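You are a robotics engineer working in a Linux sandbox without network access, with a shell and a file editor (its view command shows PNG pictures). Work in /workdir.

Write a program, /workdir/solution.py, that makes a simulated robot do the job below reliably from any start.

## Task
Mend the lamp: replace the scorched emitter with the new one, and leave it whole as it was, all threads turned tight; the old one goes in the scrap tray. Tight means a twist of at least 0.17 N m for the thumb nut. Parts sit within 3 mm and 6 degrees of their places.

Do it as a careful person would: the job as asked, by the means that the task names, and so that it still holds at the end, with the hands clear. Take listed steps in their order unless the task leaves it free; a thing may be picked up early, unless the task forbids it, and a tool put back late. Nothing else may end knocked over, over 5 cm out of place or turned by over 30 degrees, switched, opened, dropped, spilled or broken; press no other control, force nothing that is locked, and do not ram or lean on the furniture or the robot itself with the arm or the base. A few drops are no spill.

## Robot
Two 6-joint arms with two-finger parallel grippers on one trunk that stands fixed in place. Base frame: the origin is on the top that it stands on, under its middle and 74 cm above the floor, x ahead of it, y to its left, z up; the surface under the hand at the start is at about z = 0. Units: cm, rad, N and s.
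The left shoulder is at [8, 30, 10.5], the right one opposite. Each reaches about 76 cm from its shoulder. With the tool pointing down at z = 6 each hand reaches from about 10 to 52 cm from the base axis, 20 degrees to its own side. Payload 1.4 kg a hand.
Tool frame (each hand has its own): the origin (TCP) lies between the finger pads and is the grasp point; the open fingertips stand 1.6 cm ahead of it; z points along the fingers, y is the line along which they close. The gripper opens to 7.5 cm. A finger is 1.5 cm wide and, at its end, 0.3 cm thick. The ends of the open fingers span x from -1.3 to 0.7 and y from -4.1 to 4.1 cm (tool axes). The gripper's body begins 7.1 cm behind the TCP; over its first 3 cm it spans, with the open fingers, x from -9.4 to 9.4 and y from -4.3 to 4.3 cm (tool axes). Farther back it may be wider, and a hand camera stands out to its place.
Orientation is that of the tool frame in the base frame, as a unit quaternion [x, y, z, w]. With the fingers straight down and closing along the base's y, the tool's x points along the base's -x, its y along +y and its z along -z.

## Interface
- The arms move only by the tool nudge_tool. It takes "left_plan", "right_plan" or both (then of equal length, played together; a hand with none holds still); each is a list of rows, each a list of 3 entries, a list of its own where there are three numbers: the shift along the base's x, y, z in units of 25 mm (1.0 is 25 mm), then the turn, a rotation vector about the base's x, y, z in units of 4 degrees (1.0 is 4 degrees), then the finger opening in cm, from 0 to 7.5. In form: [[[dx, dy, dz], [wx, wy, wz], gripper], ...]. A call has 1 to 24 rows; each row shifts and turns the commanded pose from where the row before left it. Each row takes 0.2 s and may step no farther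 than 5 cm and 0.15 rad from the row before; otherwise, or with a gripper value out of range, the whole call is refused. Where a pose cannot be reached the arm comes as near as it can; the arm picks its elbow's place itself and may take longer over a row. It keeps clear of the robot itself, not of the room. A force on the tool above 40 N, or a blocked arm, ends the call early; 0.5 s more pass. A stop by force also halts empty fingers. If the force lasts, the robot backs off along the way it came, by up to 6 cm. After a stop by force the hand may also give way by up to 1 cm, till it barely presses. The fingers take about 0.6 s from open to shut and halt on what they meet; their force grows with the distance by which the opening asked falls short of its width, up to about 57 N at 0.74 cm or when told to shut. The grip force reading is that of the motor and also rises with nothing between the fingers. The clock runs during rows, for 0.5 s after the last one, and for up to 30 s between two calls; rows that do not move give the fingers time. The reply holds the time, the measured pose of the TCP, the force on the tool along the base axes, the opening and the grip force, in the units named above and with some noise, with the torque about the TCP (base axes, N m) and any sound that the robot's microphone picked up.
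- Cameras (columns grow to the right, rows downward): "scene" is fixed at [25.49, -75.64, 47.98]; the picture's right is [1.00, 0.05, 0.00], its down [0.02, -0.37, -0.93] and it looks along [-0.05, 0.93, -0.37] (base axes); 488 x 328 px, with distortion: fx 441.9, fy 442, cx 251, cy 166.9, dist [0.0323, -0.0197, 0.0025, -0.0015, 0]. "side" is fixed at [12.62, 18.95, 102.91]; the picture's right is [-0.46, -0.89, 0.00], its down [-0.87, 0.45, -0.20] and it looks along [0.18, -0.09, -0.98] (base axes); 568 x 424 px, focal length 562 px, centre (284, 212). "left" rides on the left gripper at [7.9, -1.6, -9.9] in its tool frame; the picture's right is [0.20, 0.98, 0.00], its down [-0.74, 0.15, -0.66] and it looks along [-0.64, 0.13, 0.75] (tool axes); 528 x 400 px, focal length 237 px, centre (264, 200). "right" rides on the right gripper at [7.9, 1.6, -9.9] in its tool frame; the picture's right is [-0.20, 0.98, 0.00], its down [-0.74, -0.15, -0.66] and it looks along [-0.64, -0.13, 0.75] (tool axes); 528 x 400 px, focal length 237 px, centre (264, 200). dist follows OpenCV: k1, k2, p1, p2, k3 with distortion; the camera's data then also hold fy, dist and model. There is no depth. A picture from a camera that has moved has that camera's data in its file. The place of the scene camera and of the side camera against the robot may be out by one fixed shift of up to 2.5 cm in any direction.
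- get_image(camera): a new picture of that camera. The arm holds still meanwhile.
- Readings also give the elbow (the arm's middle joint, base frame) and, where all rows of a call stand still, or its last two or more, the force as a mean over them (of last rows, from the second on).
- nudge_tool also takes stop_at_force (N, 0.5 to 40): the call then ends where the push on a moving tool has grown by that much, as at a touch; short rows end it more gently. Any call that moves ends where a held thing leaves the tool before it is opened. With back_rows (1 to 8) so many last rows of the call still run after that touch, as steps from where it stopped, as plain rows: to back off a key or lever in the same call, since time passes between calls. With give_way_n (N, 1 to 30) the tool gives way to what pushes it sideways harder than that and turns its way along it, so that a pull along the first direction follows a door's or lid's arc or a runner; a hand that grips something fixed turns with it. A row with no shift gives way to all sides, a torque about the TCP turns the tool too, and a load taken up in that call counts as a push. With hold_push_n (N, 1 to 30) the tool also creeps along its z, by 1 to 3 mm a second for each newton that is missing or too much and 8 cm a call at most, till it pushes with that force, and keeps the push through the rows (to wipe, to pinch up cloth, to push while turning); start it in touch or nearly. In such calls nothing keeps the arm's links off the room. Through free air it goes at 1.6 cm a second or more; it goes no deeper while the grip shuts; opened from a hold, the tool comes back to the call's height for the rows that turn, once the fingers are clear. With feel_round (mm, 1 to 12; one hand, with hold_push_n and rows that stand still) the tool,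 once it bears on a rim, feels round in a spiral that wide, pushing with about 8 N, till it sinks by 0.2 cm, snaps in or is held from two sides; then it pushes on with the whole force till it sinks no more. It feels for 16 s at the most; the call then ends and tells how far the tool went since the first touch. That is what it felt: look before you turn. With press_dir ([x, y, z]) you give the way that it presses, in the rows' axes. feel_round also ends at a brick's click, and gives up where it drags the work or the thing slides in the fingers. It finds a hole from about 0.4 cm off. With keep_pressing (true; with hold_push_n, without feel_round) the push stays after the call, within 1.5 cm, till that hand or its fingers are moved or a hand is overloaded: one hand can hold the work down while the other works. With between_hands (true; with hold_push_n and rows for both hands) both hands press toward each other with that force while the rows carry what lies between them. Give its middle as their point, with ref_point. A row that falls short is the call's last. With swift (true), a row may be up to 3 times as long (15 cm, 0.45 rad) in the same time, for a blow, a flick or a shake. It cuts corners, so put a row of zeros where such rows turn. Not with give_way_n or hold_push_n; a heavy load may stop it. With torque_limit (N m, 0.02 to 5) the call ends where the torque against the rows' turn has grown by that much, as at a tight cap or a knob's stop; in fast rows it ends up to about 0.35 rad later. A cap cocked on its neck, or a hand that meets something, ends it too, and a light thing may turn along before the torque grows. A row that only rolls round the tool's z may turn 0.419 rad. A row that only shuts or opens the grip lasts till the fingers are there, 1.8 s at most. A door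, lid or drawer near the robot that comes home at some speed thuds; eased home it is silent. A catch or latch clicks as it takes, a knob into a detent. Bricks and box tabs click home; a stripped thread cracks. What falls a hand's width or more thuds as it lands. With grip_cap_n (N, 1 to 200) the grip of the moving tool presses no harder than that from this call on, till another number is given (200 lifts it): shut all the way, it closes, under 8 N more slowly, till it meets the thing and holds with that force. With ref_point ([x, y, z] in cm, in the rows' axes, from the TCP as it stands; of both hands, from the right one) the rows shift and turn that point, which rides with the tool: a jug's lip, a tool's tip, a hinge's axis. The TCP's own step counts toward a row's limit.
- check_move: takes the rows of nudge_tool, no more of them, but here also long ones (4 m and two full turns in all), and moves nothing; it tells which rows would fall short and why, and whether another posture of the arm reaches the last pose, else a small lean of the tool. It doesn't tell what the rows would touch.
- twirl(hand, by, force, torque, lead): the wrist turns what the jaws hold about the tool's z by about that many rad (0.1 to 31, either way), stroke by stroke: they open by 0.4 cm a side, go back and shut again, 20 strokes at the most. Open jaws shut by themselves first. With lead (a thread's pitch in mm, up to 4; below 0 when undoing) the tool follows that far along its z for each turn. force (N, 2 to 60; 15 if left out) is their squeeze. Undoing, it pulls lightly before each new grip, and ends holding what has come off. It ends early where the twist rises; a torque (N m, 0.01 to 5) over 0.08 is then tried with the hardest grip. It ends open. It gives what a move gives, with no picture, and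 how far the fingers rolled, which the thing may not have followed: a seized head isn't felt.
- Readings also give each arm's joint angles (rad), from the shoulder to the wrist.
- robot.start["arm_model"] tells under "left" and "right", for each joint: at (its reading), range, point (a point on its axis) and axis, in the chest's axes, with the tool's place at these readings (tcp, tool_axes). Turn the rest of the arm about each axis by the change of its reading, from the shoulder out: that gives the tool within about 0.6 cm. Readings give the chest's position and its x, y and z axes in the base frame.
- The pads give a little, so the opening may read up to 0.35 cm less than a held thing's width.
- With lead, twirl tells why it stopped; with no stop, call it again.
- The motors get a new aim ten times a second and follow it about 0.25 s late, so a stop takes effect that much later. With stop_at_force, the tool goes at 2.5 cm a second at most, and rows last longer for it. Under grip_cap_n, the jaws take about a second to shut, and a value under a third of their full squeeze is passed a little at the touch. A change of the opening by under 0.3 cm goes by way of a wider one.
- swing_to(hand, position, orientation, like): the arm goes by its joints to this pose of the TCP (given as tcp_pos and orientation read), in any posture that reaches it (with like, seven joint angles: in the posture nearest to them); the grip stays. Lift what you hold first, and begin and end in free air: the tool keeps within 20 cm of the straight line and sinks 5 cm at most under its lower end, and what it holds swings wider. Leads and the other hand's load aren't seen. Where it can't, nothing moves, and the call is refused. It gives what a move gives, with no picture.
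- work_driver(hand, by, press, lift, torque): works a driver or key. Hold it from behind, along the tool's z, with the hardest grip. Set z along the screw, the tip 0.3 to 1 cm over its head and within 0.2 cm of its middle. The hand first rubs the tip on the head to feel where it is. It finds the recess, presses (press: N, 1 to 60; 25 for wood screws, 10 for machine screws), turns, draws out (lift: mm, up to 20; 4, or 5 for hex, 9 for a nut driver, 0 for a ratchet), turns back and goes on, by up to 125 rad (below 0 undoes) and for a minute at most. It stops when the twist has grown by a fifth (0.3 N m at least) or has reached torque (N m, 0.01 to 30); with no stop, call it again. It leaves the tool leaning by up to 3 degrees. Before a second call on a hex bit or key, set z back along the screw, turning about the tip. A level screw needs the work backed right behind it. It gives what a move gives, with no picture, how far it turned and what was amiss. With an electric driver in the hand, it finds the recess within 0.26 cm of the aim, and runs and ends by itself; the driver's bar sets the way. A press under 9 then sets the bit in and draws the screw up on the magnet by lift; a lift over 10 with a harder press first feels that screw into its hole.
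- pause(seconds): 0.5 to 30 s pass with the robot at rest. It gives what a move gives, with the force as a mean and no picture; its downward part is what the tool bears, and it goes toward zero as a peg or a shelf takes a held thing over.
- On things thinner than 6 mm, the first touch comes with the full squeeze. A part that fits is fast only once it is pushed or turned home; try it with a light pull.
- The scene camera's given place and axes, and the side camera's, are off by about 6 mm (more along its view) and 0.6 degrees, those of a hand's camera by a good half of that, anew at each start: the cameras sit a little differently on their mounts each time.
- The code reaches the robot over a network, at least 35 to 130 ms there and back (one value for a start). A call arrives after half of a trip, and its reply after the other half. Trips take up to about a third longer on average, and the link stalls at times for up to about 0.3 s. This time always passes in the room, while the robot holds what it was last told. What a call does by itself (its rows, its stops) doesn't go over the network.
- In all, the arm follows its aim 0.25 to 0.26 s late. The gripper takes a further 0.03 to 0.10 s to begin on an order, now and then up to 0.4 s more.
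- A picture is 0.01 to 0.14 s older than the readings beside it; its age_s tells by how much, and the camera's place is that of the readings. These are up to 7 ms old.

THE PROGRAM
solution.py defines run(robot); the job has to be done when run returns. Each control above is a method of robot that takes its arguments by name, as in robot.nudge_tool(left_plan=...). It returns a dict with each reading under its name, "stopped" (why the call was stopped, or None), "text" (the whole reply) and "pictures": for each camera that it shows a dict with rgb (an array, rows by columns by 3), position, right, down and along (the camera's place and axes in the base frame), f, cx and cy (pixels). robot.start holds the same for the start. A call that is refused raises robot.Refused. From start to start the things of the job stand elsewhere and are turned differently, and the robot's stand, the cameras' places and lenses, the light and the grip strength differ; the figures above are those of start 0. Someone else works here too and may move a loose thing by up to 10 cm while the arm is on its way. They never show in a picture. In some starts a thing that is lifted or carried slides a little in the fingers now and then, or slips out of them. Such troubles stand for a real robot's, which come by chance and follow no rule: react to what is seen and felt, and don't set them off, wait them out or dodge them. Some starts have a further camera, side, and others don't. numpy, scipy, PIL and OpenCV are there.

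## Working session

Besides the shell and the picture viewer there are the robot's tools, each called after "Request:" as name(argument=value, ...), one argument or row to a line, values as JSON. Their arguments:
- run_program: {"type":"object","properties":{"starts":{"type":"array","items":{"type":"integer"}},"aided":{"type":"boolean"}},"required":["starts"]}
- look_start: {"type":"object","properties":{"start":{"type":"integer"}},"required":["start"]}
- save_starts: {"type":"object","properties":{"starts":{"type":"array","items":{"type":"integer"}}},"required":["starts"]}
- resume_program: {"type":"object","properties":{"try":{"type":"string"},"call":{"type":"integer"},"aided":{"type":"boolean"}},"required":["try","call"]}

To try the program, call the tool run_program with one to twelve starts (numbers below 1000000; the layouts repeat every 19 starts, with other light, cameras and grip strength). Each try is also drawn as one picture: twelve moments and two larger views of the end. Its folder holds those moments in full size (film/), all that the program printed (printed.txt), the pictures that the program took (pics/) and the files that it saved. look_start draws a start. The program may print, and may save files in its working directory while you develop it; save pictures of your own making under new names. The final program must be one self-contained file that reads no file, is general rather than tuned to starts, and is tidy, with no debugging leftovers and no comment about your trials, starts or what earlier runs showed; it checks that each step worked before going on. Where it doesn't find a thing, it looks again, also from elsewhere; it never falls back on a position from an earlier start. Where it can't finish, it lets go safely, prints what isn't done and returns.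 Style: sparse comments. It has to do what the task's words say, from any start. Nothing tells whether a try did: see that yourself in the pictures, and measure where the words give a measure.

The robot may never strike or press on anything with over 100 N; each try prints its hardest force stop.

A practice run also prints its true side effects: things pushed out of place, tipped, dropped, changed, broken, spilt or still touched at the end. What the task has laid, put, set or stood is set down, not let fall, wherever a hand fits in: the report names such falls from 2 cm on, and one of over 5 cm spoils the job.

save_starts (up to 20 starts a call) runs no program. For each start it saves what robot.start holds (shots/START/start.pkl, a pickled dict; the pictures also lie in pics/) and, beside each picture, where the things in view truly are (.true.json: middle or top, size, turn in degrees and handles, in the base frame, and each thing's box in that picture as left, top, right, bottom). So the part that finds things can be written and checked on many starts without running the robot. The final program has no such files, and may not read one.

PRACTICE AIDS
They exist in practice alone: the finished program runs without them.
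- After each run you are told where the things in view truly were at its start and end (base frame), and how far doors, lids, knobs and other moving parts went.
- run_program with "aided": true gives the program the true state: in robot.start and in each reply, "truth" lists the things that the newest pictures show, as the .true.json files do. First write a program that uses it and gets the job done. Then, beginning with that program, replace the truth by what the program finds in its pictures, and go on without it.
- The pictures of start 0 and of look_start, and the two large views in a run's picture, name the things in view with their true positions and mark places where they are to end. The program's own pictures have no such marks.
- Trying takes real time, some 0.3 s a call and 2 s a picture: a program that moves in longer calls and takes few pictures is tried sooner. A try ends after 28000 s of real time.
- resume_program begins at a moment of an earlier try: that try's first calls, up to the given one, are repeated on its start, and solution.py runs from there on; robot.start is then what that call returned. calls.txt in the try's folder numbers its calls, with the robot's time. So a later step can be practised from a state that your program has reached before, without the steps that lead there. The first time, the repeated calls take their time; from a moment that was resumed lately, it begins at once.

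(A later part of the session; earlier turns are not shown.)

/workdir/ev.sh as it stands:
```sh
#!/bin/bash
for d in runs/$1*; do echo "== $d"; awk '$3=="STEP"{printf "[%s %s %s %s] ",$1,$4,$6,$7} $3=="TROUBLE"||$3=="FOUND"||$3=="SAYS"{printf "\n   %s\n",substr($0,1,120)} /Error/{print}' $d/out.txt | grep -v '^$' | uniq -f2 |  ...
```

Request:
run_program(
  starts=[209,210,212,215,216,217,218,220,222,223],
  aided=true,
)

```text
start 209: the program ran to its end; ended at 894 s after 361 calls; force stops 0; side effects: lamp nut1 on the floor; picture: runs/031_start209/film.png
truly, at the start (base frame, cm): new emitter middle [20.9, 11.8, 0.6], turned 94.0 degrees; window frame middle [33.8, 19.5, 6.7], turned -90.0 degrees; thumb nut middle [33.8, 22.9, 7.9], turned -90.0 degrees; thumb nut middle [33.8, 16.1, 7.9], turned -90.0 degrees; scorched emitter middle [33.8, 19.5, 5.6], turned -90.0 degrees; lamp scrap top [34.8, -9.5, 0.4], turned -90.0 degrees; dosing tip middle [40.8, -35.3, 2.6], turned -90.0 degrees; dosing tip middle [40.8, -39.5, 2.6], turned -90.0 degrees; check valve middle [30.8, -34.5, 1.5], turned -90.0 degrees; tip board middle [40.8, -39.5, 0.9], turned -90.0 degrees; check valve middle [31.4, -39.5, 1.5], turned -90.0 degrees; dosing tip middle [40.8, -43.7, 2.6], turned -90.0 degrees; check valve middle [30.8, -44.5, 1.5], turned -90.0 degrees; leaflet middle [62.5, 28.1, 13.3], turned -74.0 degrees; scrap tray middle [34.8, -9.5, 1.5], turned -90.0 degrees; leaflet middle [62.7, -62.5, 13.3], turned -90.0 degrees
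truly, at the end (base frame, cm): new emitter middle [20.9, 11.8, 0.6], turned 94.0 degrees; window frame middle [33.8, 19.5, 6.7], turned -90.0 degrees; thumb nut middle [31.9, 32.1, 0.8], turned 73.0 degrees; thumb nut middle [-30.9, 35.2, -72.8], turned -8.0 degrees; scorched emitter middle [33.8, 19.5, 5.6], turned -90.0 degrees; check valve middle [31.4, -39.5, 1.5], turned -90.0 degrees; check valve middle [30.8, -34.5, 1.5], turned -90.0 degrees; check valve middle [30.8, -44.5, 1.5], turned -90.0 degrees; dosing tip middle [40.8, -39.5, 2.6], turned -90.0 degrees; dosing tip middle [40.8, -35.3, 2.6], turned -90.0 degrees; dosing tip middle [40.8, -43.7, 2.6], turned -90.0 degrees; tip board middle [40.8, -39.5, 0.9], turned -90.0 degrees; scrap tray middle [34.8, -9.5, 1.5], turned -90.0 degrees; leaflet middle [62.5, 28.1, 13.3], turned -74.0 degrees; leaflet middle [62.7, -62.5, 13.3], turned -90.0 degrees
Stopped: the thumb nut was not found. Not done: take off the second thumb nut, lift off the window frame, put the scorched emitter in the scrap tray, fit the new emitter, put the window frame back, screw on the first thumb nut, screw on the second thumb nut, tighten the thumb nuts, check the lamp, check the scrap tray.

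start 210: the program ran to its end; ended at 1334 s after 551 calls; force stops 0; side effects: none; picture: runs/031_start210/film.png
truly, at the start (base frame, cm): new emitter middle [34.2, -22.4, 0.6], turned 10.0 degrees; window frame middle [33.8, -10.5, 6.7], turned -90.0 degrees; thumb nut middle [33.8, -7.1, 7.9], turned -90.0 degrees; thumb nut middle [33.8, -13.9, 7.9], turned -90.0 degrees; lamp scrap top [33.6, -35.7, 0.4], turned -64.0 degrees; scrap tray middle [33.6, -35.7, 1.5], turned -64.0 degrees; leaflet middle [55.6, -2.7, 13.3], turned -73.0 degrees; dosing tip middle [40.8, -65.3, 2.6], turned -90.0 degrees; tip board middle [40.8, -69.5, 0.9], turned -90.0 degrees
truly, at the end (base frame, cm): new emitter middle [34.2, -22.4, 0.6], turned 10.0 degrees; window frame middle [33.8, -10.5, 6.7], turned -90.0 degrees; thumb nut middle [22.8, -8.9, 0.8], turned 53.0 degrees; thumb nut middle [11.3, -20.2, 1.2], turned 20.0 degrees; lamp scrap top [33.6, -35.7, 0.4], turned -64.0 degrees; scrap tray middle [33.6, -35.7, 1.5], turned -64.0 degrees; dosing tip middle [40.8, -65.3, 2.6], turned -90.0 degrees; tip board middle [40.8, -69.5, 0.9], turned -90.0 degrees; check valve middle [30.8, -74.5, 1.5], turned -90.0 degrees
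Stopped: the thumb nut was not found. Not done: take off the second thumb nut, lift off the window frame, put the scorched emitter in the scrap tray, fit the new emitter, put the window frame back, screw on the first thumb nut, screw on the second thumb nut, tighten the thumb nuts, check the lamp, check the scrap tray.

start 212: the program ran to its end; ended at 972 s after 633 calls; force stops 0; side effects: lamp led old was dropped, not set down; picture: runs/031_start212/film.png
truly, at the start (base frame, cm): new emitter middle [13.8, -13.4, 0.6], turned 50.0 degrees; window frame middle [28.8, -5.5, 6.7], turned -90.0 degrees; thumb nut middle [28.8, -2.1, 7.9], turned -90.0 degrees; thumb nut middle [28.8, -8.9, 7.9], turned -90.0 degrees; scorched emitter middle [28.8, -5.5, 5.6], turned -90.0 degrees; lamp scrap top [36.3, -19.2, 0.4], turned 24.0 degrees; scrap tray middle [36.3, -19.2, 1.5], turned 24.0 degrees; leaflet middle [59.7, -5.3, 13.3], turned -94.0 degrees; check valve middle [25.8, -59.5, 1.5], turned -90.0 degrees; tip board middle [35.8, -64.5, 0.9], turned -90.0 degrees; check valve middle [26.4, -64.5, 1.5], turned -90.0 degrees; check valve middle [25.8, -69.5, 1.5], turned -90.0 degrees
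truly, at the end (base frame, cm): 
Stopped: the thumb nut could not be gripped. Not done: screw on the first thumb nut, screw on the second thumb nut, tighten the thumb nuts, check the lamp, check the scrap tray.

start 215: the program ran to its end; ended at 1027 s after 565 calls; force stops 0; side effects: none; picture: runs/031_start215/film.png
truly, at the start (base frame, cm): new emitter middle [20.3, 7.8, 0.6], turned 89.0 degrees; window frame middle [33.8, 19.5, 6.7], turned -90.0 degrees; thumb nut middle [33.8, 22.9, 7.9], turned -90.0 degrees; thumb nut middle [33.8, 16.1, 7.9], turned -90.0 degrees; scorched emitter middle [33.8, 19.5, 5.6], turned -90.0 degrees; dosing tip middle [40.8, -35.3, 2.6], turned -90.0 degrees; dosing tip middle [40.8, -39.5, 2.6], turned -90.0 degrees; check valve middle [30.8, -34.5, 1.5], turned -90.0 degrees; tip board middle [40.8, -39.5, 0.9], turned -90.0 degrees; check valve middle [31.4, -39.5, 1.5], turned -90.0 degrees; dosing tip middle [40.8, -43.7, 2.6], turned -90.0 degrees; check valve middle [30.8, -44.5, 1.5], turned -90.0 degrees; scrap tray middle [34.8, -9.5, 1.5], turned -90.0 degrees; leaflet middle [62.1, 6.9, 13.3], turned -74.0 degrees; leaflet middle [62.7, -62.5, 13.3], turned -90.0 degrees
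truly, at the end (base frame, cm): new emitter middle [33.8, 19.5, 5.6], turned 90.0 degrees; window frame middle [33.8, 19.5, 6.7], turned -90.0 degrees; thumb nut middle [33.8, 22.9, 8.0], turned 107.0 degrees; thumb nut middle [33.8, 16.1, 8.0], turned -117.0 degrees; scorched emitter middle [34.6, -9.3, 1.0], turned -79.0 degrees; lamp scrap top [34.8, -9.5, 0.4], turned -90.0 degrees; check valve middle [31.4, -39.5, 1.5], turned -90.0 degrees; check valve middle [30.8, -44.5, 1.5], turned -90.0 degrees; check valve middle [30.8, -34.5, 1.5], turned -90.0 degrees; dosing tip middle [40.8, -39.5, 2.6], turned -90.0 degrees; dosing tip middle [40.8, -43.7, 2.6], turned -90.0 degrees; dosing tip middle [40.8, -35.3, 2.6], turned -90.0 degrees; tip board middle [40.8, -39.5, 0.9], turned -90.0 degrees; scrap tray middle [34.8, -9.5, 1.5], turned -90.0 degrees; leaflet middle [62.7, -62.5, 13.3], turned -90.0 degrees
The lamp is mended.

start 216: the program ran to its end; ended at 2004 s after 799 calls; force stops 0; side effects: lamp led old was dropped, not set down; picture: runs/031_start216/film.png
truly, at the start (base frame, cm): new emitter middle [20.3, -13.7, 0.6], turned 155.0 degrees; window frame middle [28.8, -5.5, 6.7], turned -90.0 degrees; thumb nut middle [28.8, -2.1, 7.9], turned -90.0 degrees; thumb nut middle [28.8, -8.9, 7.9], turned -90.0 degrees; scorched emitter middle [28.8, -5.5, 5.6], turned -90.0 degrees; lamp scrap top [30.9, -28.0, 0.4], turned -153.0 degrees; scrap tray middle [30.9, -28.0, 1.5], turned -153.0 degrees; leaflet middle [59.7, -13.1, 13.3], turned -91.0 degrees; check valve middle [25.8, -59.5, 1.5], turned -90.0 degrees; tip board middle [35.8, -64.5, 0.9], turned -90.0 degrees; check valve middle [26.4, -64.5,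 1.5], turned -90.0 degrees; check valve middle [25.8, -69.5, 1.5], turned -90.0 degrees
truly, at the end (base frame, cm): new emitter middle [20.3, -13.7, 0.6], turned 155.0 degrees; window frame middle [14.9, -1.9, 0.5], turned -82.0 degrees; thumb nut middle [27.2, 2.6, 1.3], turned -31.0 degrees; thumb nut middle [26.3, -21.7, 1.2], turned 107.0 degrees; scorched emitter middle [20.2, -2.4, 0.6], turned -115.0 degrees; lamp scrap top [30.9, -28.0, 0.4], turned -153.0 degrees; scrap tray middle [30.9, -28.0, 1.5], turned -153.0 degrees; leaflet middle [59.7, -13.1, 13.3], turned -91.0 degrees
FAILED n f
    if Logged.t>LIMIT: raise KeyboardInterrupt('too long')
                       ^^^^^^^^^^^^^^^^^^^^^^^^^^^^^^^^^^^
KeyboardInterrupt: too long

start 217: the program ran to its end; ended at 894 s after 428 calls; force stops 0; side effects: none; picture: runs/031_start217/film.png
truly, at the start (base frame, cm): new emitter middle [18.5, 13.6, 0.6], turned 22.0 degrees; window frame middle [33.8, 19.5, 6.7], turned -90.0 degrees; thumb nut middle [33.8, 22.9, 7.9], turned -90.0 degrees; thumb nut middle [33.8, 16.1, 7.9], turned -90.0 degrees; scorched emitter middle [33.8, 19.5, 5.6], turned -90.0 degrees; lamp scrap top [34.8, -9.5, 0.4], turned -90.0 degrees; dosing tip middle [40.8, -35.3, 2.6], turned -90.0 degrees; dosing tip middle [40.8, -39.5, 2.6], turned -90.0 degrees; check valve middle [30.8, -34.5, 1.5], turned -90.0 degrees; tip board middle [40.8, -39.5, 0.9], turned -90.0 degrees; leaflet middle [55.9, 22.2, 13.3], turned -84.0 degrees; check valve middle [31.4, -39.5, 1.5], turned -90.0 degrees; dosing tip middle [40.8, -43.7, 2.6], turned -90.0 degrees; check valve middle [30.8, -44.5, 1.5], turned -90.0 degrees; scrap tray middle [34.8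, -9.5, 1.5], turned -90.0 degrees; leaflet middle [62.7, -62.5, 13.3], turned -90.0 degrees
truly, at the end (base frame, cm): new emitter middle [33.8, 19.5, 5.6], turned -89.0 degrees; window frame middle [33.8, 19.5, 6.7], turned -90.0 degrees; thumb nut middle [33.8, 22.9, 8.0], turned -149.0 degrees; thumb nut middle [33.8, 16.1, 8.0], turned -155.0 degrees; scorched emitter middle [34.7, -9.3, 1.0], turned -78.0 degrees; lamp scrap top [34.8, -9.5, 0.4], turned -90.0 degrees; check valve middle [31.4, -39.5, 1.5], turned -90.0 degrees; check valve middle [30.8, -44.5, 1.5], turned -90.0 degrees; check valve middle [30.8, -34.5, 1.5], turned -90.0 degrees; dosing tip middle [40.8, -39.5, 2.6], turned -90.0 degrees; dosing tip middle [40.8, -43.7, 2.6], turned -90.0 degrees; dosing tip middle [40.8, -35.3, 2.6], turned -90.0 degrees; tip board middle [40.8, -39.5, 0.9], turned -90.0 degrees; scrap tray middle [34.8, -9.5, 1.5], turned -90.0 degrees; leaflet middle [55.9, 22.2, 13.3], turned -84.0 degrees; leaflet middle [62.7, -62.5, 13.3], turned -90.0 degrees
The lamp is mended.

start 218: the program ran to its end; ended at 419 s after 189 calls; force stops 0; side effects: lamp led old is still touched; picture: runs/031_start218/film.png
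truly, at the start (base frame, cm): new emitter middle [40.6, -4.9, 0.6], turned -85.0 degrees; window frame middle [28.8, -5.5, 6.7], turned -90.0 degrees; thumb nut middle [28.8, -2.1, 7.9], turned -90.0 degrees; thumb nut middle [28.8, -8.9, 7.9], turned -90.0 degrees; lamp scrap top [24.3, -24.6, 0.4], turned -6.0 degrees; scrap tray middle [24.3, -24.6, 1.5], turned -6.0 degrees; leaflet middle [58.0, -11.1, 13.3], turned -85.0 degrees; check valve middle [25.8, -59.5, 1.5], turned -90.0 degrees; tip board middle [35.8, -64.5, 0.9], turned -90.0 degrees; check valve middle [26.4, -64.5, 1.5], turned -90.0 degrees; check valve middle [25.8, -69.5, 1.5], turned -90.0 degrees
truly, at the end (base frame, cm): new emitter middle [40.6, -4.9, 0.6], turned -85.0 degrees; window frame middle [39.4, -11.2, 1.2], turned -70.0 degrees; thumb nut middle [18.6, -4.7, 0.8], turned 10.0 degrees; thumb nut middle [36.1, -19.3, 0.8], turned 54.0 degrees; scorched emitter middle [22.3, -15.8, 11.5], turned -160.0 degrees; lamp scrap top [24.3, -24.6, 0.4], turned -7.0 degrees; scrap tray middle [24.3, -24.6, 1.5], turned -7.0 degrees; leaflet middle [58.0, -11.1, 13.3], turned -85.0 degrees; check valve middle [25.8, -59.5, 1.5], turned -90.0 degrees
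Stopped: there is no clear way. Not done: put the scorched emitter in the scrap tray, fit the new emitter, put the window frame back, screw on the first thumb nut, screw on the second thumb nut, tighten the thumb nuts, check the lamp, check the scrap tray.
The hand is not clear: there is no clear way.

start 220: the program ran to its end; ended at 1352 s after 802 calls; force stops 0; side effects: none; picture: runs/031_start220/film.png
truly, at the start (base frame, cm): new emitter middle [39.0, 28.8, 0.6], turned 58.0 degrees; window frame middle [33.8, 19.5, 6.7], turned -90.0 degrees; thumb nut middle [33.8, 22.9, 7.9], turned -90.0 degrees; thumb nut middle [33.8, 16.1, 7.9], turned -90.0 degrees; scorched emitter middle [33.8, 19.5, 5.6], turned -90.0 degrees; lamp scrap top [34.8, -9.5, 0.4], turned -90.0 degrees; dosing tip middle [40.8, -35.3, 2.6], turned -90.0 degrees; dosing tip middle [40.8, -39.5, 2.6], turned -90.0 degrees; check valve middle [30.8, -34.5, 1.5], turned -90.0 degrees; tip board middle [40.8, -39.5, 0.9], turned -90.0 degrees; check valve middle [31.4, -39.5, 1.5], turned -90.0 degrees; dosing tip middle [40.8, -43.7, 2.6], turned -90.0 degrees; check valve middle [30.8, -44.5, 1.5], turned -90.0 degrees; scrap tray middle [34.8, -9.5, 1.5], turned -90.0 degrees; leaflet middle [64.6, 17.8, 13.3], turned -82.0 degrees; leaflet middle [62.7, -62.5, 13.3], turned -90.0 degrees
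truly, at the end (base frame, cm): new emitter middle [33.8, 19.5, 5.6], turned 90.0 degrees; window frame middle [33.8, 19.5, 6.7], turned 90.0 degrees; thumb nut middle [34.8, 34.0, 1.2], turned -5.0 degrees; thumb nut middle [23.8, 13.3, 0.8], turned 140.0 degrees; scorched emitter middle [34.7, -9.5, 1.0], turned 74.0 degrees; check valve middle [31.4, -39.5, 1.5], turned -90.0 degrees; check valve middle [30.8, -44.5, 1.5], turned -90.0 degrees; check valve middle [30.8, -34.5, 1.5], turned -90.0 degrees; dosing tip middle [40.8, -39.5, 2.6], turned -90.0 degrees; dosing tip middle [40.8, -43.7, 2.6], turned -90.0 degrees; dosing tip middle [40.8, -35.3, 2.6], turned -90.0 degrees; tip board middle [40.8, -39.5, 0.9], turned -90.0 degrees; scrap tray middle [34.8, -9.5, 1.5], turned -90.0 degrees; leaflet middle [62.7, -62.5, 13.3], turned -90.0 degrees; leaflet middle [64.6, 17.8, 13.3], turned -82.0 degrees
Stopped: the thumb nut was not found. Not done: screw on the first thumb nut, screw on the second thumb nut, tighten the thumb nuts, check the lamp, check the scrap tray.

start 222: the program ran to its end; ended at 2003 s after 780 calls; force stops 0; side effects: none; picture: runs/031_start222/film.png
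truly, at the start (base frame, cm): new emitter middle [39.5, 4.0, 0.6], turned 105.0 degrees; window frame middle [33.8, 19.5, 6.7], turned -90.0 degrees; thumb nut middle [33.8, 22.9, 7.9], turned -90.0 degrees; thumb nut middle [33.8, 16.1, 7.9], turned -90.0 degrees; scorched emitter middle [33.8, 19.5, 5.6], turned -90.0 degrees; lamp scrap top [34.8, -9.5, 0.4], turned -90.0 degrees; dosing tip middle [40.8, -35.3, 2.6], turned -90.0 degrees; dosing tip middle [40.8, -39.5, 2.6], turned -90.0 degrees; check valve middle [30.8, -34.5, 1.5], turned -90.0 degrees; leaflet middle [55.8, 28.7, 13.3], turned -89.0 degrees; tip board middle [40.8, -39.5, 0.9], turned -90.0 degrees; check valve middle [31.4, -39.5, 1.5], turned -90.0 degrees; dosing tip middle [40.8, -43.7, 2.6], turned -90.0 degrees; check valve middle [30.8, -44.5, 1.5], turned -90.0 degrees; scrap tray middle [34.8, -9.5, 1.5], turned -90.0 degrees; leaflet middle [62.7, -62.5, 13.3], turned -90.0 degrees
truly, at the end (base frame, cm): new emitter middle [41.3, 21.3, 0.6], turned 175.0 degrees; window frame middle [30.7, 12.0, 1.1], turned 153.0 degrees; thumb nut middle [33.7, 34.7, 0.8], turned 68.0 degrees; thumb nut middle [22.4, 11.3, 0.8], turned 28.0 degrees; scorched emitter middle [34.7, -9.4, 1.0], turned -78.0 degrees; lamp scrap top [34.8, -9.5, 0.4], turned -90.0 degrees; check valve middle [31.4, -39.5, 1.5], turned -90.0 degrees; check valve middle [30.8, -34.5, 1.5], turned -90.0 degrees; leaflet middle [55.8, 28.7, 13.3], turned -89.0 degrees; check valve middle [30.8, -44.5, 1.5], turned -90.0 degrees; dosing tip middle [40.8, -39.5, 2.6], turned -90.0 degrees; dosing tip middle [40.8, -35.3, 2.6], turned -90.0 degrees; dosing tip middle [40.8, -43.7, 2.6], turned -90.0 degrees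; tip board middle [40.8, -39.5, 0.9], turned -90.0 degrees; scrap tray middle [34.8, -9.5, 1.5], turned -90.0 degrees; leaflet middle [62.7, -62.5, 13.3], turned -90.0 degrees
FAILED n f
    if Logged.t>LIMIT: raise KeyboardInterrupt('too long')
                       ^^^^^^^^^^^^^^^^^^^^^^^^^^^^^^^^^^^
KeyboardInterrupt: too long

start 223: the program ran to its end; ended at 935 s after 405 calls; force stops 0; side effects: none; picture: runs/031_start223/film.png
truly, at the start (base frame, cm): new emitter middle [21.7, 15.6, 0.6], turned -114.0 degrees; window frame middle [33.8, 19.5, 6.7], turned -90.0 degrees; thumb nut middle [33.8, 22.9, 7.9], turned -90.0 degrees; thumb nut middle [33.8, 16.1, 7.9], turned -90.0 degrees; scorched emitter middle [33.8, 19.5, 5.6], turned -90.0 degrees; lamp scrap top [31.7, -7.3, 0.4], turned -170.0 degrees; dosing tip middle [40.8, -35.3, 2.6], turned -90.0 degrees; dosing tip middle [40.8, -39.5, 2.6], turned -90.0 degrees; check valve middle [30.8, -34.5, 1.5], turned -90.0 degrees; tip board middle [40.8, -39.5, 0.9], turned -90.0 degrees; check valve middle [31.4, -39.5, 1.5], turned -90.0 degrees; dosing tip middle [40.8, -43.7, 2.6], turned -90.0 degrees; leaflet middle [54.5, 18.2, 13.3], turned -93.0 degrees; check valve middle [30.8, -44.5, 1.5], turned -90.0 degrees; scrap tray middle [31.7, -7.3, 1.5], turned -170.0 degrees; leaflet middle [62.7, -62.5, 13.3], turned -90.0 degrees
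truly, at the end (base frame, cm): new emitter middle [33.8, 19.5, 5.6], turned -90.0 degrees; window frame middle [34.6, 33.5, 1.3], turned 82.0 degrees; thumb nut middle [33.2, 33.4, 0.8], turned 67.0 degrees; thumb nut middle [21.7, 6.6, 0.8], turned 20.0 degrees; scorched emitter middle [30.2, -5.6, 1.0], turned 123.0 degrees; lamp scrap top [31.7, -7.3, 0.4], turned -170.0 degrees; check valve middle [31.4, -39.5, 1.5], turned -90.0 degrees; check valve middle [30.8, -44.5, 1.5], turned -90.0 degrees; check valve middle [30.8, -34.5, 1.5], turned -90.0 degrees; dosing tip middle [40.8, -39.5, 2.6], turned -90.0 degrees; dosing tip middle [40.8, -43.7, 2.6], turned -90.0 degrees; dosing tip middle [40.8, -35.3, 2.6], turned -90.0 degrees; tip board middle [40.8, -39.5, 0.9], turned -90.0 degrees; scrap tray middle [31.7, -7.3, 1.5], turned -170.0 degrees; leaflet middle [54.5, 18.2, 13.3], turned -93.0 degrees; leaflet middle [62.7, -62.5, 13.3], turned -90.0 degrees
Stopped: the window frame cannot be gripped where it lies. Not done: put the window frame back, screw on the first thumb nut, screw on the second thumb nut, tighten the thumb nuts, check the lamp, check the scrap tray.
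```

```bash
cd /workdir; ./ev.sh 031 22 | cut -c1-150
```

```text
== runs/031_start209
[27 take the first] 
   78 193 TROUBLE DROPPED the thumb nut at [32.93 31.73  6.35]
   82 201 FOUND thumb nut [32.99 31.65  0.  ] 85 0
[82 take the second] 
   134 325 SAYS ['heard: thud, thud']
   135 326 TROUBLE DROPPED the thumb nut at [30.   19.73 10.29]
   167 404 TROUBLE the thumb nut was not found
== runs/031_start210
[24 take the first] 
   71 184 TROUBLE DROPPED the thumb nut at [33.74 -8.43 10.74]
   85 215 FOUND thumb nut [34.04 -8.1   7.18] 59 9
   117 288 FOUND thumb nut [34.21 -8.33  7.39] 60 18
   159 393 FOUND thumb nut [34.08 -8.1   7.09] 58 11
   222 541 FOUND thumb nut [34.06 -7.97  6.98] 59 11
   240 575 FOUND thumb nut [34.19 -8.31  7.45] 59 16
   289 700 TROUBLE the thumb nut was not found
   297 716 FOUND thumb nut [33.84 -8.3   7.2 ] 68 0
[320 take the second] 
   365 862 SAYS ['heard: thud']
   367 865 TROUBLE DROPPED the thumb nut at [ 30.88 -12.87  11.31]
   399 948 TROUBLE the thumb nut was not found
== runs/031_start212
[24 take the first] [74 take the second] 
   122 309 TROUBLE DROPPED the thumb nut at [ 30.15 -12.19  10.88]
   126 316 FOUND thumb nut [ 36.98 -10.95   0.43] 131 13
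[126 lift the window] [139 put scorched emitter] 
   153 358 TROUBLE DROPPED the scorched emitter at [ 32.44 -14.9    9.39]
[156 fit new emitter] [179 put window frame] [204 screw the first] 
   215 438 SAYS ['heard: thud']
   217 441 TROUBLE DROPPED the thumb nut at [25.75 -2.55 10.98]
   221 447 FOUND thumb nut [18.36 -1.52  0.  ] 154 0
   335 578 TROUBLE a thumb nut does not take its thread
   351 626 FOUND thumb nut [17.04 -1.02  0.  ] -65 0
   393 671 TROUBLE the thumb nut could not be gripped
   397 679 FOUND thumb nut [16.96 -0.85  0.  ] -91 0
   433 717 TROUBLE the thumb nut could not be gripped
   437 725 FOUND thumb nut [17. -1.  0.] -71 0
   479 775 FOUND thumb nut [17.07 -1.18  0.  ] -130 0
   481 779 TROUBLE the thumb nut could not be gripped
   485 787 FOUND thumb nut [17.05 -1.09  0.  ] -141 0
   527 834 TROUBLE the thumb nut could not be gripped
   531 842 FOUND thumb nut [16.99 -0.99  0.  ] -173 0
   545 865 FOUND thumb nut [17.02 -1.15  0.  ] 174 0
   583 908 TROUBLE the thumb nut could not be gripped
== runs/031_start215
[27 take the first] [75 take the second] [124 lift the window] [139 put scorched emitter] [157 fit new emitter] [181 put window frame] 
   195 412 TROUBLE DROPPED the window frame at [34.65 37.77  6.45]
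   199 420 FOUND window frame [34.77 37.87  0.88] 20 11
[231 screw the first] 
   243 474 TROUBLE DROPPED the thumb nut at [33.23 29.11  7.89]
   247 481 FOUND thumb nut [33.44 32.75  0.  ] 50 0
   289 536 FOUND thumb nut [32.72 33.3   1.45] 24 180
   317 579 FOUND thumb nut [31.67 33.32  1.45] 16 180
   325 596 TROUBLE there is no clear way
   378 670 FOUND thumb nut [30.86 33.68  1.45] -6 180
   425 734 TROUBLE the thumb nut could not be gripped squarely
   446 775 FOUND thumb nut [30.95 34.55  0.  ] 87 0
[497 screw the second] [554 tighten thumb nuts] [555 check lamp ] [560 check scrap tray] 
== runs/031_start216
[24 take the first] 
   73 184 SAYS ['heard: thud']
   75 187 TROUBLE DROPPED the thumb nut at [28.02 -0.49 11.37]
   110 273 FOUND thumb nut [27.34  2.68  1.81] -78 151
[110 take the second] 
   158 390 TROUBLE DROPPED the thumb nut at [26.12 -8.63 11.39]
   164 400 FOUND thumb nut [ 26.78 -21.89   1.23] -75 90
[164 lift the window] 
   175 418 TROUBLE DROPPED the window frame at [28.63 -4.36 10.78]
   189 450 FOUND window frame [24.88 -9.    4.83] -165 91
   222 537 FOUND window frame [25.01 -7.14  2.93] 54 111
   266 649 FOUND window frame [24.65  1.11  4.19] 42 135
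   282 704 FOUND window frame [25.24  0.64  3.47] 42 45
[294 put scorched emitter] 
   307 742 TROUBLE DROPPED the scorched emitter at [26.72 -3.74 10.42]
   315 759 FOUND scorched emitter [20.25 -2.54  1.2 ] -25 180
   328 794 FOUND scorched emitter [20.23 -2.71  1.27] -23 175
   341 830 FOUND scorched emitter [20.34 -2.59  1.2 ] -25 180
   354 865 FOUND scorched emitter [20.3  -2.63  1.2 ] -25 180
   367 899 FOUND scorched emitter [20.35 -2.64  1.2 ] -25 180
   380 934 FOUND scorched emitter [20.36 -2.56  1.2 ] -25 180
   386 951 FOUND scorched emitter [20.42 -2.66  1.2 ] -25 180
== runs/031_start217
[27 take the first] 
   75 189 TROUBLE DROPPED the thumb nut at [32.96 31.9   7.57]
   79 197 FOUND thumb nut [33.   31.77  0.  ] 86 0
[79 take the second] 
   127 316 TROUBLE DROPPED the thumb nut at [23.89  7.02  7.65]
   131 324 FOUND thumb nut [24.04  6.73  0.  ] 21 0
[131 lift the window] 
   144 342 TROUBLE DROPPED the window frame at [34.6  22.02 10.66]
   156 368 FOUND window frame [30.71 22.64  2.97] 148 108
   161 388 FOUND window frame [32.59 22.48  7.57] -5 138
   200 498 FOUND window frame [34.17 39.35 -0.02] 43 0
[200 put scorched emitter] [218 fit new emitter] [243 put window frame] 
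   257 576 TROUBLE DROPPED the window frame at [36.61 23.63 10.31]
   261 582 FOUND window frame [41.36 28.8  -0.02] 21 0
[288 screw the first] [346 screw the second] 
   360 752 TROUBLE DROPPED the thumb nut at [26.22  8.26  4.31]
   364 760 FOUND thumb nut [26.26  8.02  0.  ] -37 0
[417 tighten thumb nuts] [418 check lamp ] [423 check scrap tray] 
== runs/031_start218
[24 take the first] [79 take the second] [135 lift the window] 
   147 338 TROUBLE DROPPED the window frame at [31.04 -8.3  10.88]
   151 345 FOUND window frame [ 38.95 -10.98   0.57] 20 7
[151 put scorched emitter] 
   162 363 SAYS ['heard: thud']
   164 365 TROUBLE DROPPED the scorched emitter at [ 27.03 -13.72  10.25]
   172 380 FOUND scorched emitter [ 25.15 -13.48   1.79] -68 165
   180 392 TROUBLE there is no clear way
== runs/031_start220
[27 take the first] 
   74 187 TROUBLE DROPPED the thumb nut at [31.41 33.14  8.28]
   78 196 FOUND thumb nut [32.85 29.77  0.  ] 88 0
[78 take the second] 
   128 315 TROUBLE DROPPED the thumb nut at [26.55 13.45  7.98]
   132 323 FOUND thumb nut [23.2  13.56  0.  ] 28 0
[132 lift the window] 
   143 340 TROUBLE DROPPED the window frame at [21.36  4.84  5.33]
   147 347 FOUND window frame [21.4   4.73 -0.02] 14 0
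[147 put scorched emitter] 
   158 364 TROUBLE DROPPED the scorched emitter at [33.19 11.54  9.98]
   166 378 FOUND scorched emitter [32.49  6.5   1.2 ] -14 180
[185 fit new emitter] 
   199 434 TROUBLE DROPPED the new emitter at [36.84 19.59  9.75]
   203 440 FOUND new emitter [43.34 26.97 -0.01] 147 0
[224 put window frame] 
   238 485 TROUBLE DROPPED the window frame at [34.34 20.8  11.7 ]
   246 498 FOUND window frame [30.28 19.    2.94] -86 90
   246 498 TROUBLE the window frame cannot be gripped where it lies
   269 545 FOUND window frame [29.83 20.37  3.27] -174 100
   269 545 TROUBLE the window frame cannot be gripped where it lies
   273 554 FOUND window frame [42.04 26.3  -0.02] 178 0
== runs/031_start222
[27 take the first] 
   73 192 TROUBLE DROPPED the thumb nut at [34.99 34.63  6.48]
   77 200 FOUND thumb nut [34.99 34.89  0.  ] 83 0
[77 take the second] [125 lift the window] 
   138 343 TROUBLE DROPPED the window frame at [35.66 17.17 10.55]
   177 430 FOUND window frame [30.92 21.59  4.25] -100 112
   212 526 FOUND window frame [32.35 19.56  2.94] 98 90
   212 526 TROUBLE the window frame cannot be gripped where it lies
   224 555 FOUND window frame [32.18 12.14  0.58] -116 14
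[224 put scorched emitter] [241 fit new emitter] 
   258 608 TROUBLE DROPPED the new emitter at [38.61 19.27 11.05]
   262 616 FOUND new emitter [42.67 21.56  1.2 ] 85 180
   268 634 FOUND new emitter [42.79 21.44  1.2 ] 85 180
   274 651 FOUND new emitter [42.74 21.47  1.2 ] 85 180
   280 670 FOUND new emitter [42.75 21.46  1.2 ] 85 180
   286 688 FOUND new emitter [42.72 21.42  1.2 ] 85 180
   292 705 FOUND new emitter [42.72 21.43  1.2 ] 85 180
   298 723 FOUND new emitter [42.78 21.44  1.2 ] 85 180
   304 738 FOUND new emitter [42.72 21.45  1.2 ] 85 180
   310 755 FOUND new emitter [42.78 21.44  1.2 ] 85 180
   316 773 FOUND new emitter [42.75 21.44  1.2 ] 85 180
   322 790 FOUND new emitter [42.81 21.48  1.2 ] 85 180
== runs/031_start223
[27 take the first] [76 take the second] [125 lift the window] 
   137 328 TROUBLE DROPPED the window frame at [35.54 28.19 10.51]
   152 356 FOUND window frame [29.5  22.07  2.92] 179 99
   183 441 FOUND window frame [31.13 18.89  2.94] 93 90
   183 441 TROUBLE the window frame cannot be gripped where it lies
   195 471 FOUND window frame [34.86 33.09  0.76] -8 23
[195 put scorched emitter] 
   208 488 TROUBLE DROPPED the scorched emitter at [35.24 16.14 11.18]
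   216 501 FOUND scorched emitter [42.51 19.9  -0.01] 21 0
[234 fit new emitter] 
   248 548 TROUBLE DROPPED the new emitter at [24.12 13.38  4.43]
   252 556 FOUND new emitter [24.   13.26 -0.01] -25 0
[284 put window frame] 
   285 591 TROUBLE the window frame cannot be gripped where it lies
   307 648 FOUND window frame [34.85 32.93  0.75] -8 23
   307 648 TROUBLE the window frame cannot be gripped where it lies
   330 710 FOUND window frame [34.82 32.89  0.76] -8 23
   330 710 TROUBLE the window frame cannot be gripped where it lies
   334 723 FOUND window frame [34.82 32.97  0.81] -9 23
   334 723 TROUBLE the window frame cannot be gripped where it lies
   338 734 FOUND window frame [32.85 33.43  3.8 ] -102 90
   356 784 FOUND window frame [34.78 32.98  0.8 ] -9 23
```

```bash
cd /workdir && awk '$1>=258 && $1<=275' runs/031_start222/out.txt | cut -c1-130; awk '$1>=316 && $1<=322' runs/031_start216/out.txt | cut -c1-130; cat show.py; python show.py 0.75 4 031_start222:260,262,264,266 031_start216:315,317,319,321
```

```text
258 608 TROUBLE DROPPED the new emitter at [38.61 19.27 11.05]
260 609 judge new emitter True 0.72 0.73 1.0 40 [42.76 21.49  1.25] 180
260 609 judge new emitter True 0.72 0.73 1.0 40 [42.76 21.49  1.25] 180
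260 609 judge new emitter True 0.72 0.73 1.0 40 [42.76 21.49  1.25] 180
260 609 judge new emitter True 0.72 0.73 1.0 40 [42.76 21.49  1.25] 180
260 609 judge new emitter True 0.72 0.73 1.0 40 [42.76 21.49  1.25] 180
260 609 judge new emitter True 0.72 0.73 1.0 40 [42.76 21.49  1.25] 180
260 609 judge new emitter True 0.72 0.73 1.0 40 [42.76 21.49  1.25] 180
260 609 judge new emitter True 0.72 0.73 1.0 40 [42.76 21.49  1.25] 180
262 616 judge new emitter True 0.75 0.77 1.0 43 [42.67 21.56  1.38] 180
262 616 judge new emitter True 0.63 0.78 1.0 22 [42.83 22.21 -0.32] 179
262 616 judge new emitter False 0.38 0.52 1.0 15 [42.67 21.56  0.17] 0
262 616 judge new emitter False 0.36 0.43 1.0 4 [42.19 21.37  1.86] 4
262 616 FOUND new emitter [42.67 21.56  1.2 ] 85 180
262 616 grip new emitter 2.59 1.4 [42.19 21.6   1.9 ] -0.08 0.54
264 621 judge new emitter False 0.41 0.46 0.29 9 [38.07 20.33  9.48] 175
264 621 judge new emitter False 0.35 0.34 0.33 4 [36.98 21.9   9.49] 177
264 621 judge new emitter False 0.8 0.0 0.04 12 [36.88 18.96  8.33] 97
264 621 judge new emitter False 0.43 0.29 0.54 13 [38.77 19.34  7.95] 94
264 621 judge new emitter False 0.28 0.45 0.66 -2 [38.13 17.83  5.91] 61
264 621 judge new emitter False 0.36 0.3 0.51 5 [36.44 22.09  6.96] 4
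266 629 judge new emitter True 0.78 0.9 1.0 37 [42.6  21.51  1.51] 180
266 629 judge new emitter True 0.78 0.9 1.0 37 [42.6  21.51  1.51] 180
266 629 judge new emitter True 0.78 0.9 1.0 37 [42.6  21.51  1.51] 180
266 629 judge new emitter True 0.78 0.9 1.0 37 [42.6  21.51  1.51] 180
266 629 judge new emitter True 0.78 0.9 1.0 37 [42.6  21.51  1.51] 180
266 629 judge new emitter True 0.78 0.9 1.0 37 [42.6  21.51  1.51] 180
266 629 judge new emitter True 0.78 0.9 1.0 37 [42.6  21.51  1.51] 180
266 629 judge new emitter True 0.78 0.9 1.0 37 [42.6  21.51  1.51] 180
268 634 judge new emitter True 0.67 0.77 1.0 36 [42.78 21.44  1.41] 180
268 634 judge new emitter True 0.57 0.74 1.0 18 [42.91 20.73 -0.2 ] 180
268 634 judge new emitter False 0.34 0.51 1.0 8 [42.79 21.44  0.2 ] 0
268 634 judge new emitter False 0.35 0.4 1.0 1 [42.3  21.72  1.69] 3
268 634 FOUND new emitter [42.79 21.44  1.2 ] 85 180
270 638 judge new emitter False 0.41 0.34 0.24 6 [47.96 13.39 -0.4 ] 0
270 638 judge new emitter False 0.32 0.42 0.3 0 [48.76 10.57 -0.49] 0
270 638 judge new emitter False 0.32 0.4 0.66 2 [37.96 17.24  6.53] 160
270 638 judge new emitter False 0.46 0.37 0.65 18 [35.08 18.55  7.62] 156
270 638 judge new emitter False 0.31 0.33 0.73 1 [38.55 18.33  6.29] 156
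270 638 judge new emitter False 0.44 0.36 0.67 16 [35.71 17.93  7.35] 156
270 638 judge new emitter False 0.45 0.3 0.35 10 [33.17 19.28  8.47] 155
270 638 judge new emitter False 0.26 0.44 0.31 -3 [34.72 17.97  8.81] 160
270 638 judge new emitter False 0.27 0.38 0.48 -3 [35.15 18.5   8.45] 157
272 647 judge new emitter True 0.78 0.9 1.0 37 [42.57 21.6   1.39] 180
272 647 judge new emitter True 0.78 0.9 1.0 37 [42.57 21.6   1.39] 180
272 647 judge new emitter True 0.78 0.9 1.0 37 [42.57 21.6   1.39] 180
272 647 judge new emitter True 0.78 0.9 1.0 37 [42.57 21.6   1.39] 180
272 647 judge new emitter True 0.78 0.9 1.0 37 [42.57 21.6   1.39] 180
272 647 judge new emitter True 0.78 0.9 1.0 37 [42.57 21.6   1.39] 180
272 647 judge new emitter True 0.78 0.9 1.0 37 [42.57 21.6   1.39] 180
272 647 judge new emitter True 0.78 0.9 1.0 37 [42.57 21.6   1.39] 180
274 651 judge new emitter True 0.68 0.77 1.0 36 [42.74 21.47  1.33] 180
274 651 judge new emitter False 0.46 0.66 1.0 15 [42.62 21.49  0.98] 180
274 651 judge new emitter False 0.34 0.52 1.0 8 [42.74 21.47  0.13] 0
274 651 judge new emitter False 0.34 0.55 1.0 -1 [42.87 20.77 -1.49] 0
274 651 FOUND new emitter [42.74 21.47  1.2 ] 85 180
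317 763 judge scorched emitter False 0.83 0.18 0.96 36 [20.32 -2.49  1.27] 180
317 763 judge scorched emitter False 0.57 0.27 0.93 18 [20.95 -1.55  0.95] 180
317 763 judge scorched emitter False 0.36 0.51 0.96 8 [20.32 -2.48  0.08] 1
317 763 judge scorched emitter False 0.26 0.52 0.95 -14 [21.05 -1.3  -0.19] 1
317 763 judge scorched emitter False 0.25 0.39 0.98 -10 [20.24 -4.03  0.48] 0
317 763 judge scorched emitter False 0.25 0.38 0.99 -10 [20.25 -4.02  0.48] 0
317 763 judge scorched emitter False 0.26 0.38 0.99 -10 [20.27 -4.01  0.48] 0
317 763 judge scorched emitter False 0.25 0.38 0.99 -10 [20.24 -4.04  0.48] 0
317 763 judge scorched emitter False 0.25 0.38 0.99 -10 [20.28 -4.    0.48] 0
317 763 judge scorched emitter False 0.25 0.38 0.99 -10 [20.27 -4.02  0.48] 0
317 763 judge scorched emitter False 0.25 0.38 0.99 -10 [20.27 -4.02  0.48] 0
317 763 judge scorched emitter False 0.34 0.7 0.9 -2 [20.91 -2.51  0.31] 180
317 763 judge scorched emitter False 0.12 0.63 0.96 -36 [21.89 -1.35 -0.85] 0
317 763 judge scorched emitter False 0.17 0.76 0.93 -27 [21.18 -2.21 -0.88] 0
317 763 judge scorched emitter False 0.11 0.78 0.84 -37 [19.98 -3.02 -0.59] 0
317 763 judge scorched emitter True 0.56 0.91 0.99 48 [23.18 -0.1  -1.23] 13
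317 763 judge scorched emitter False 0.18 0.75 0.94 -31 [22.69  0.72 -1.31] 0
317 763 judge scorched emitter True 0.61 0.98 0.97 57 [21.92 -0.73 -0.98] 13
317 763 judge scorched emitter False 0.14 0.42 0.94 -14 [21.53 -2.29  0.72] 180
from dev import *
import sys
# show.py scale cols run:call[,call..] ...
ims=[]
for a in sys.argv[3:]:
    run,calls=a.split(':');R=Replay(run)
    for n in map(int,calls.split(',')):
        n=min(R.shots,key=lambda s:abs(s-n));b,h,v=R.at(n,True)
        ims.append(overlay(v,[(t.model,v.world@t.pose,b.others(v,t)) for t in b.things if t.pose is not None],float(sys.argv[1]),label=f'{run} {n}'))
sheet(ims,int(sys.argv[2]))
```

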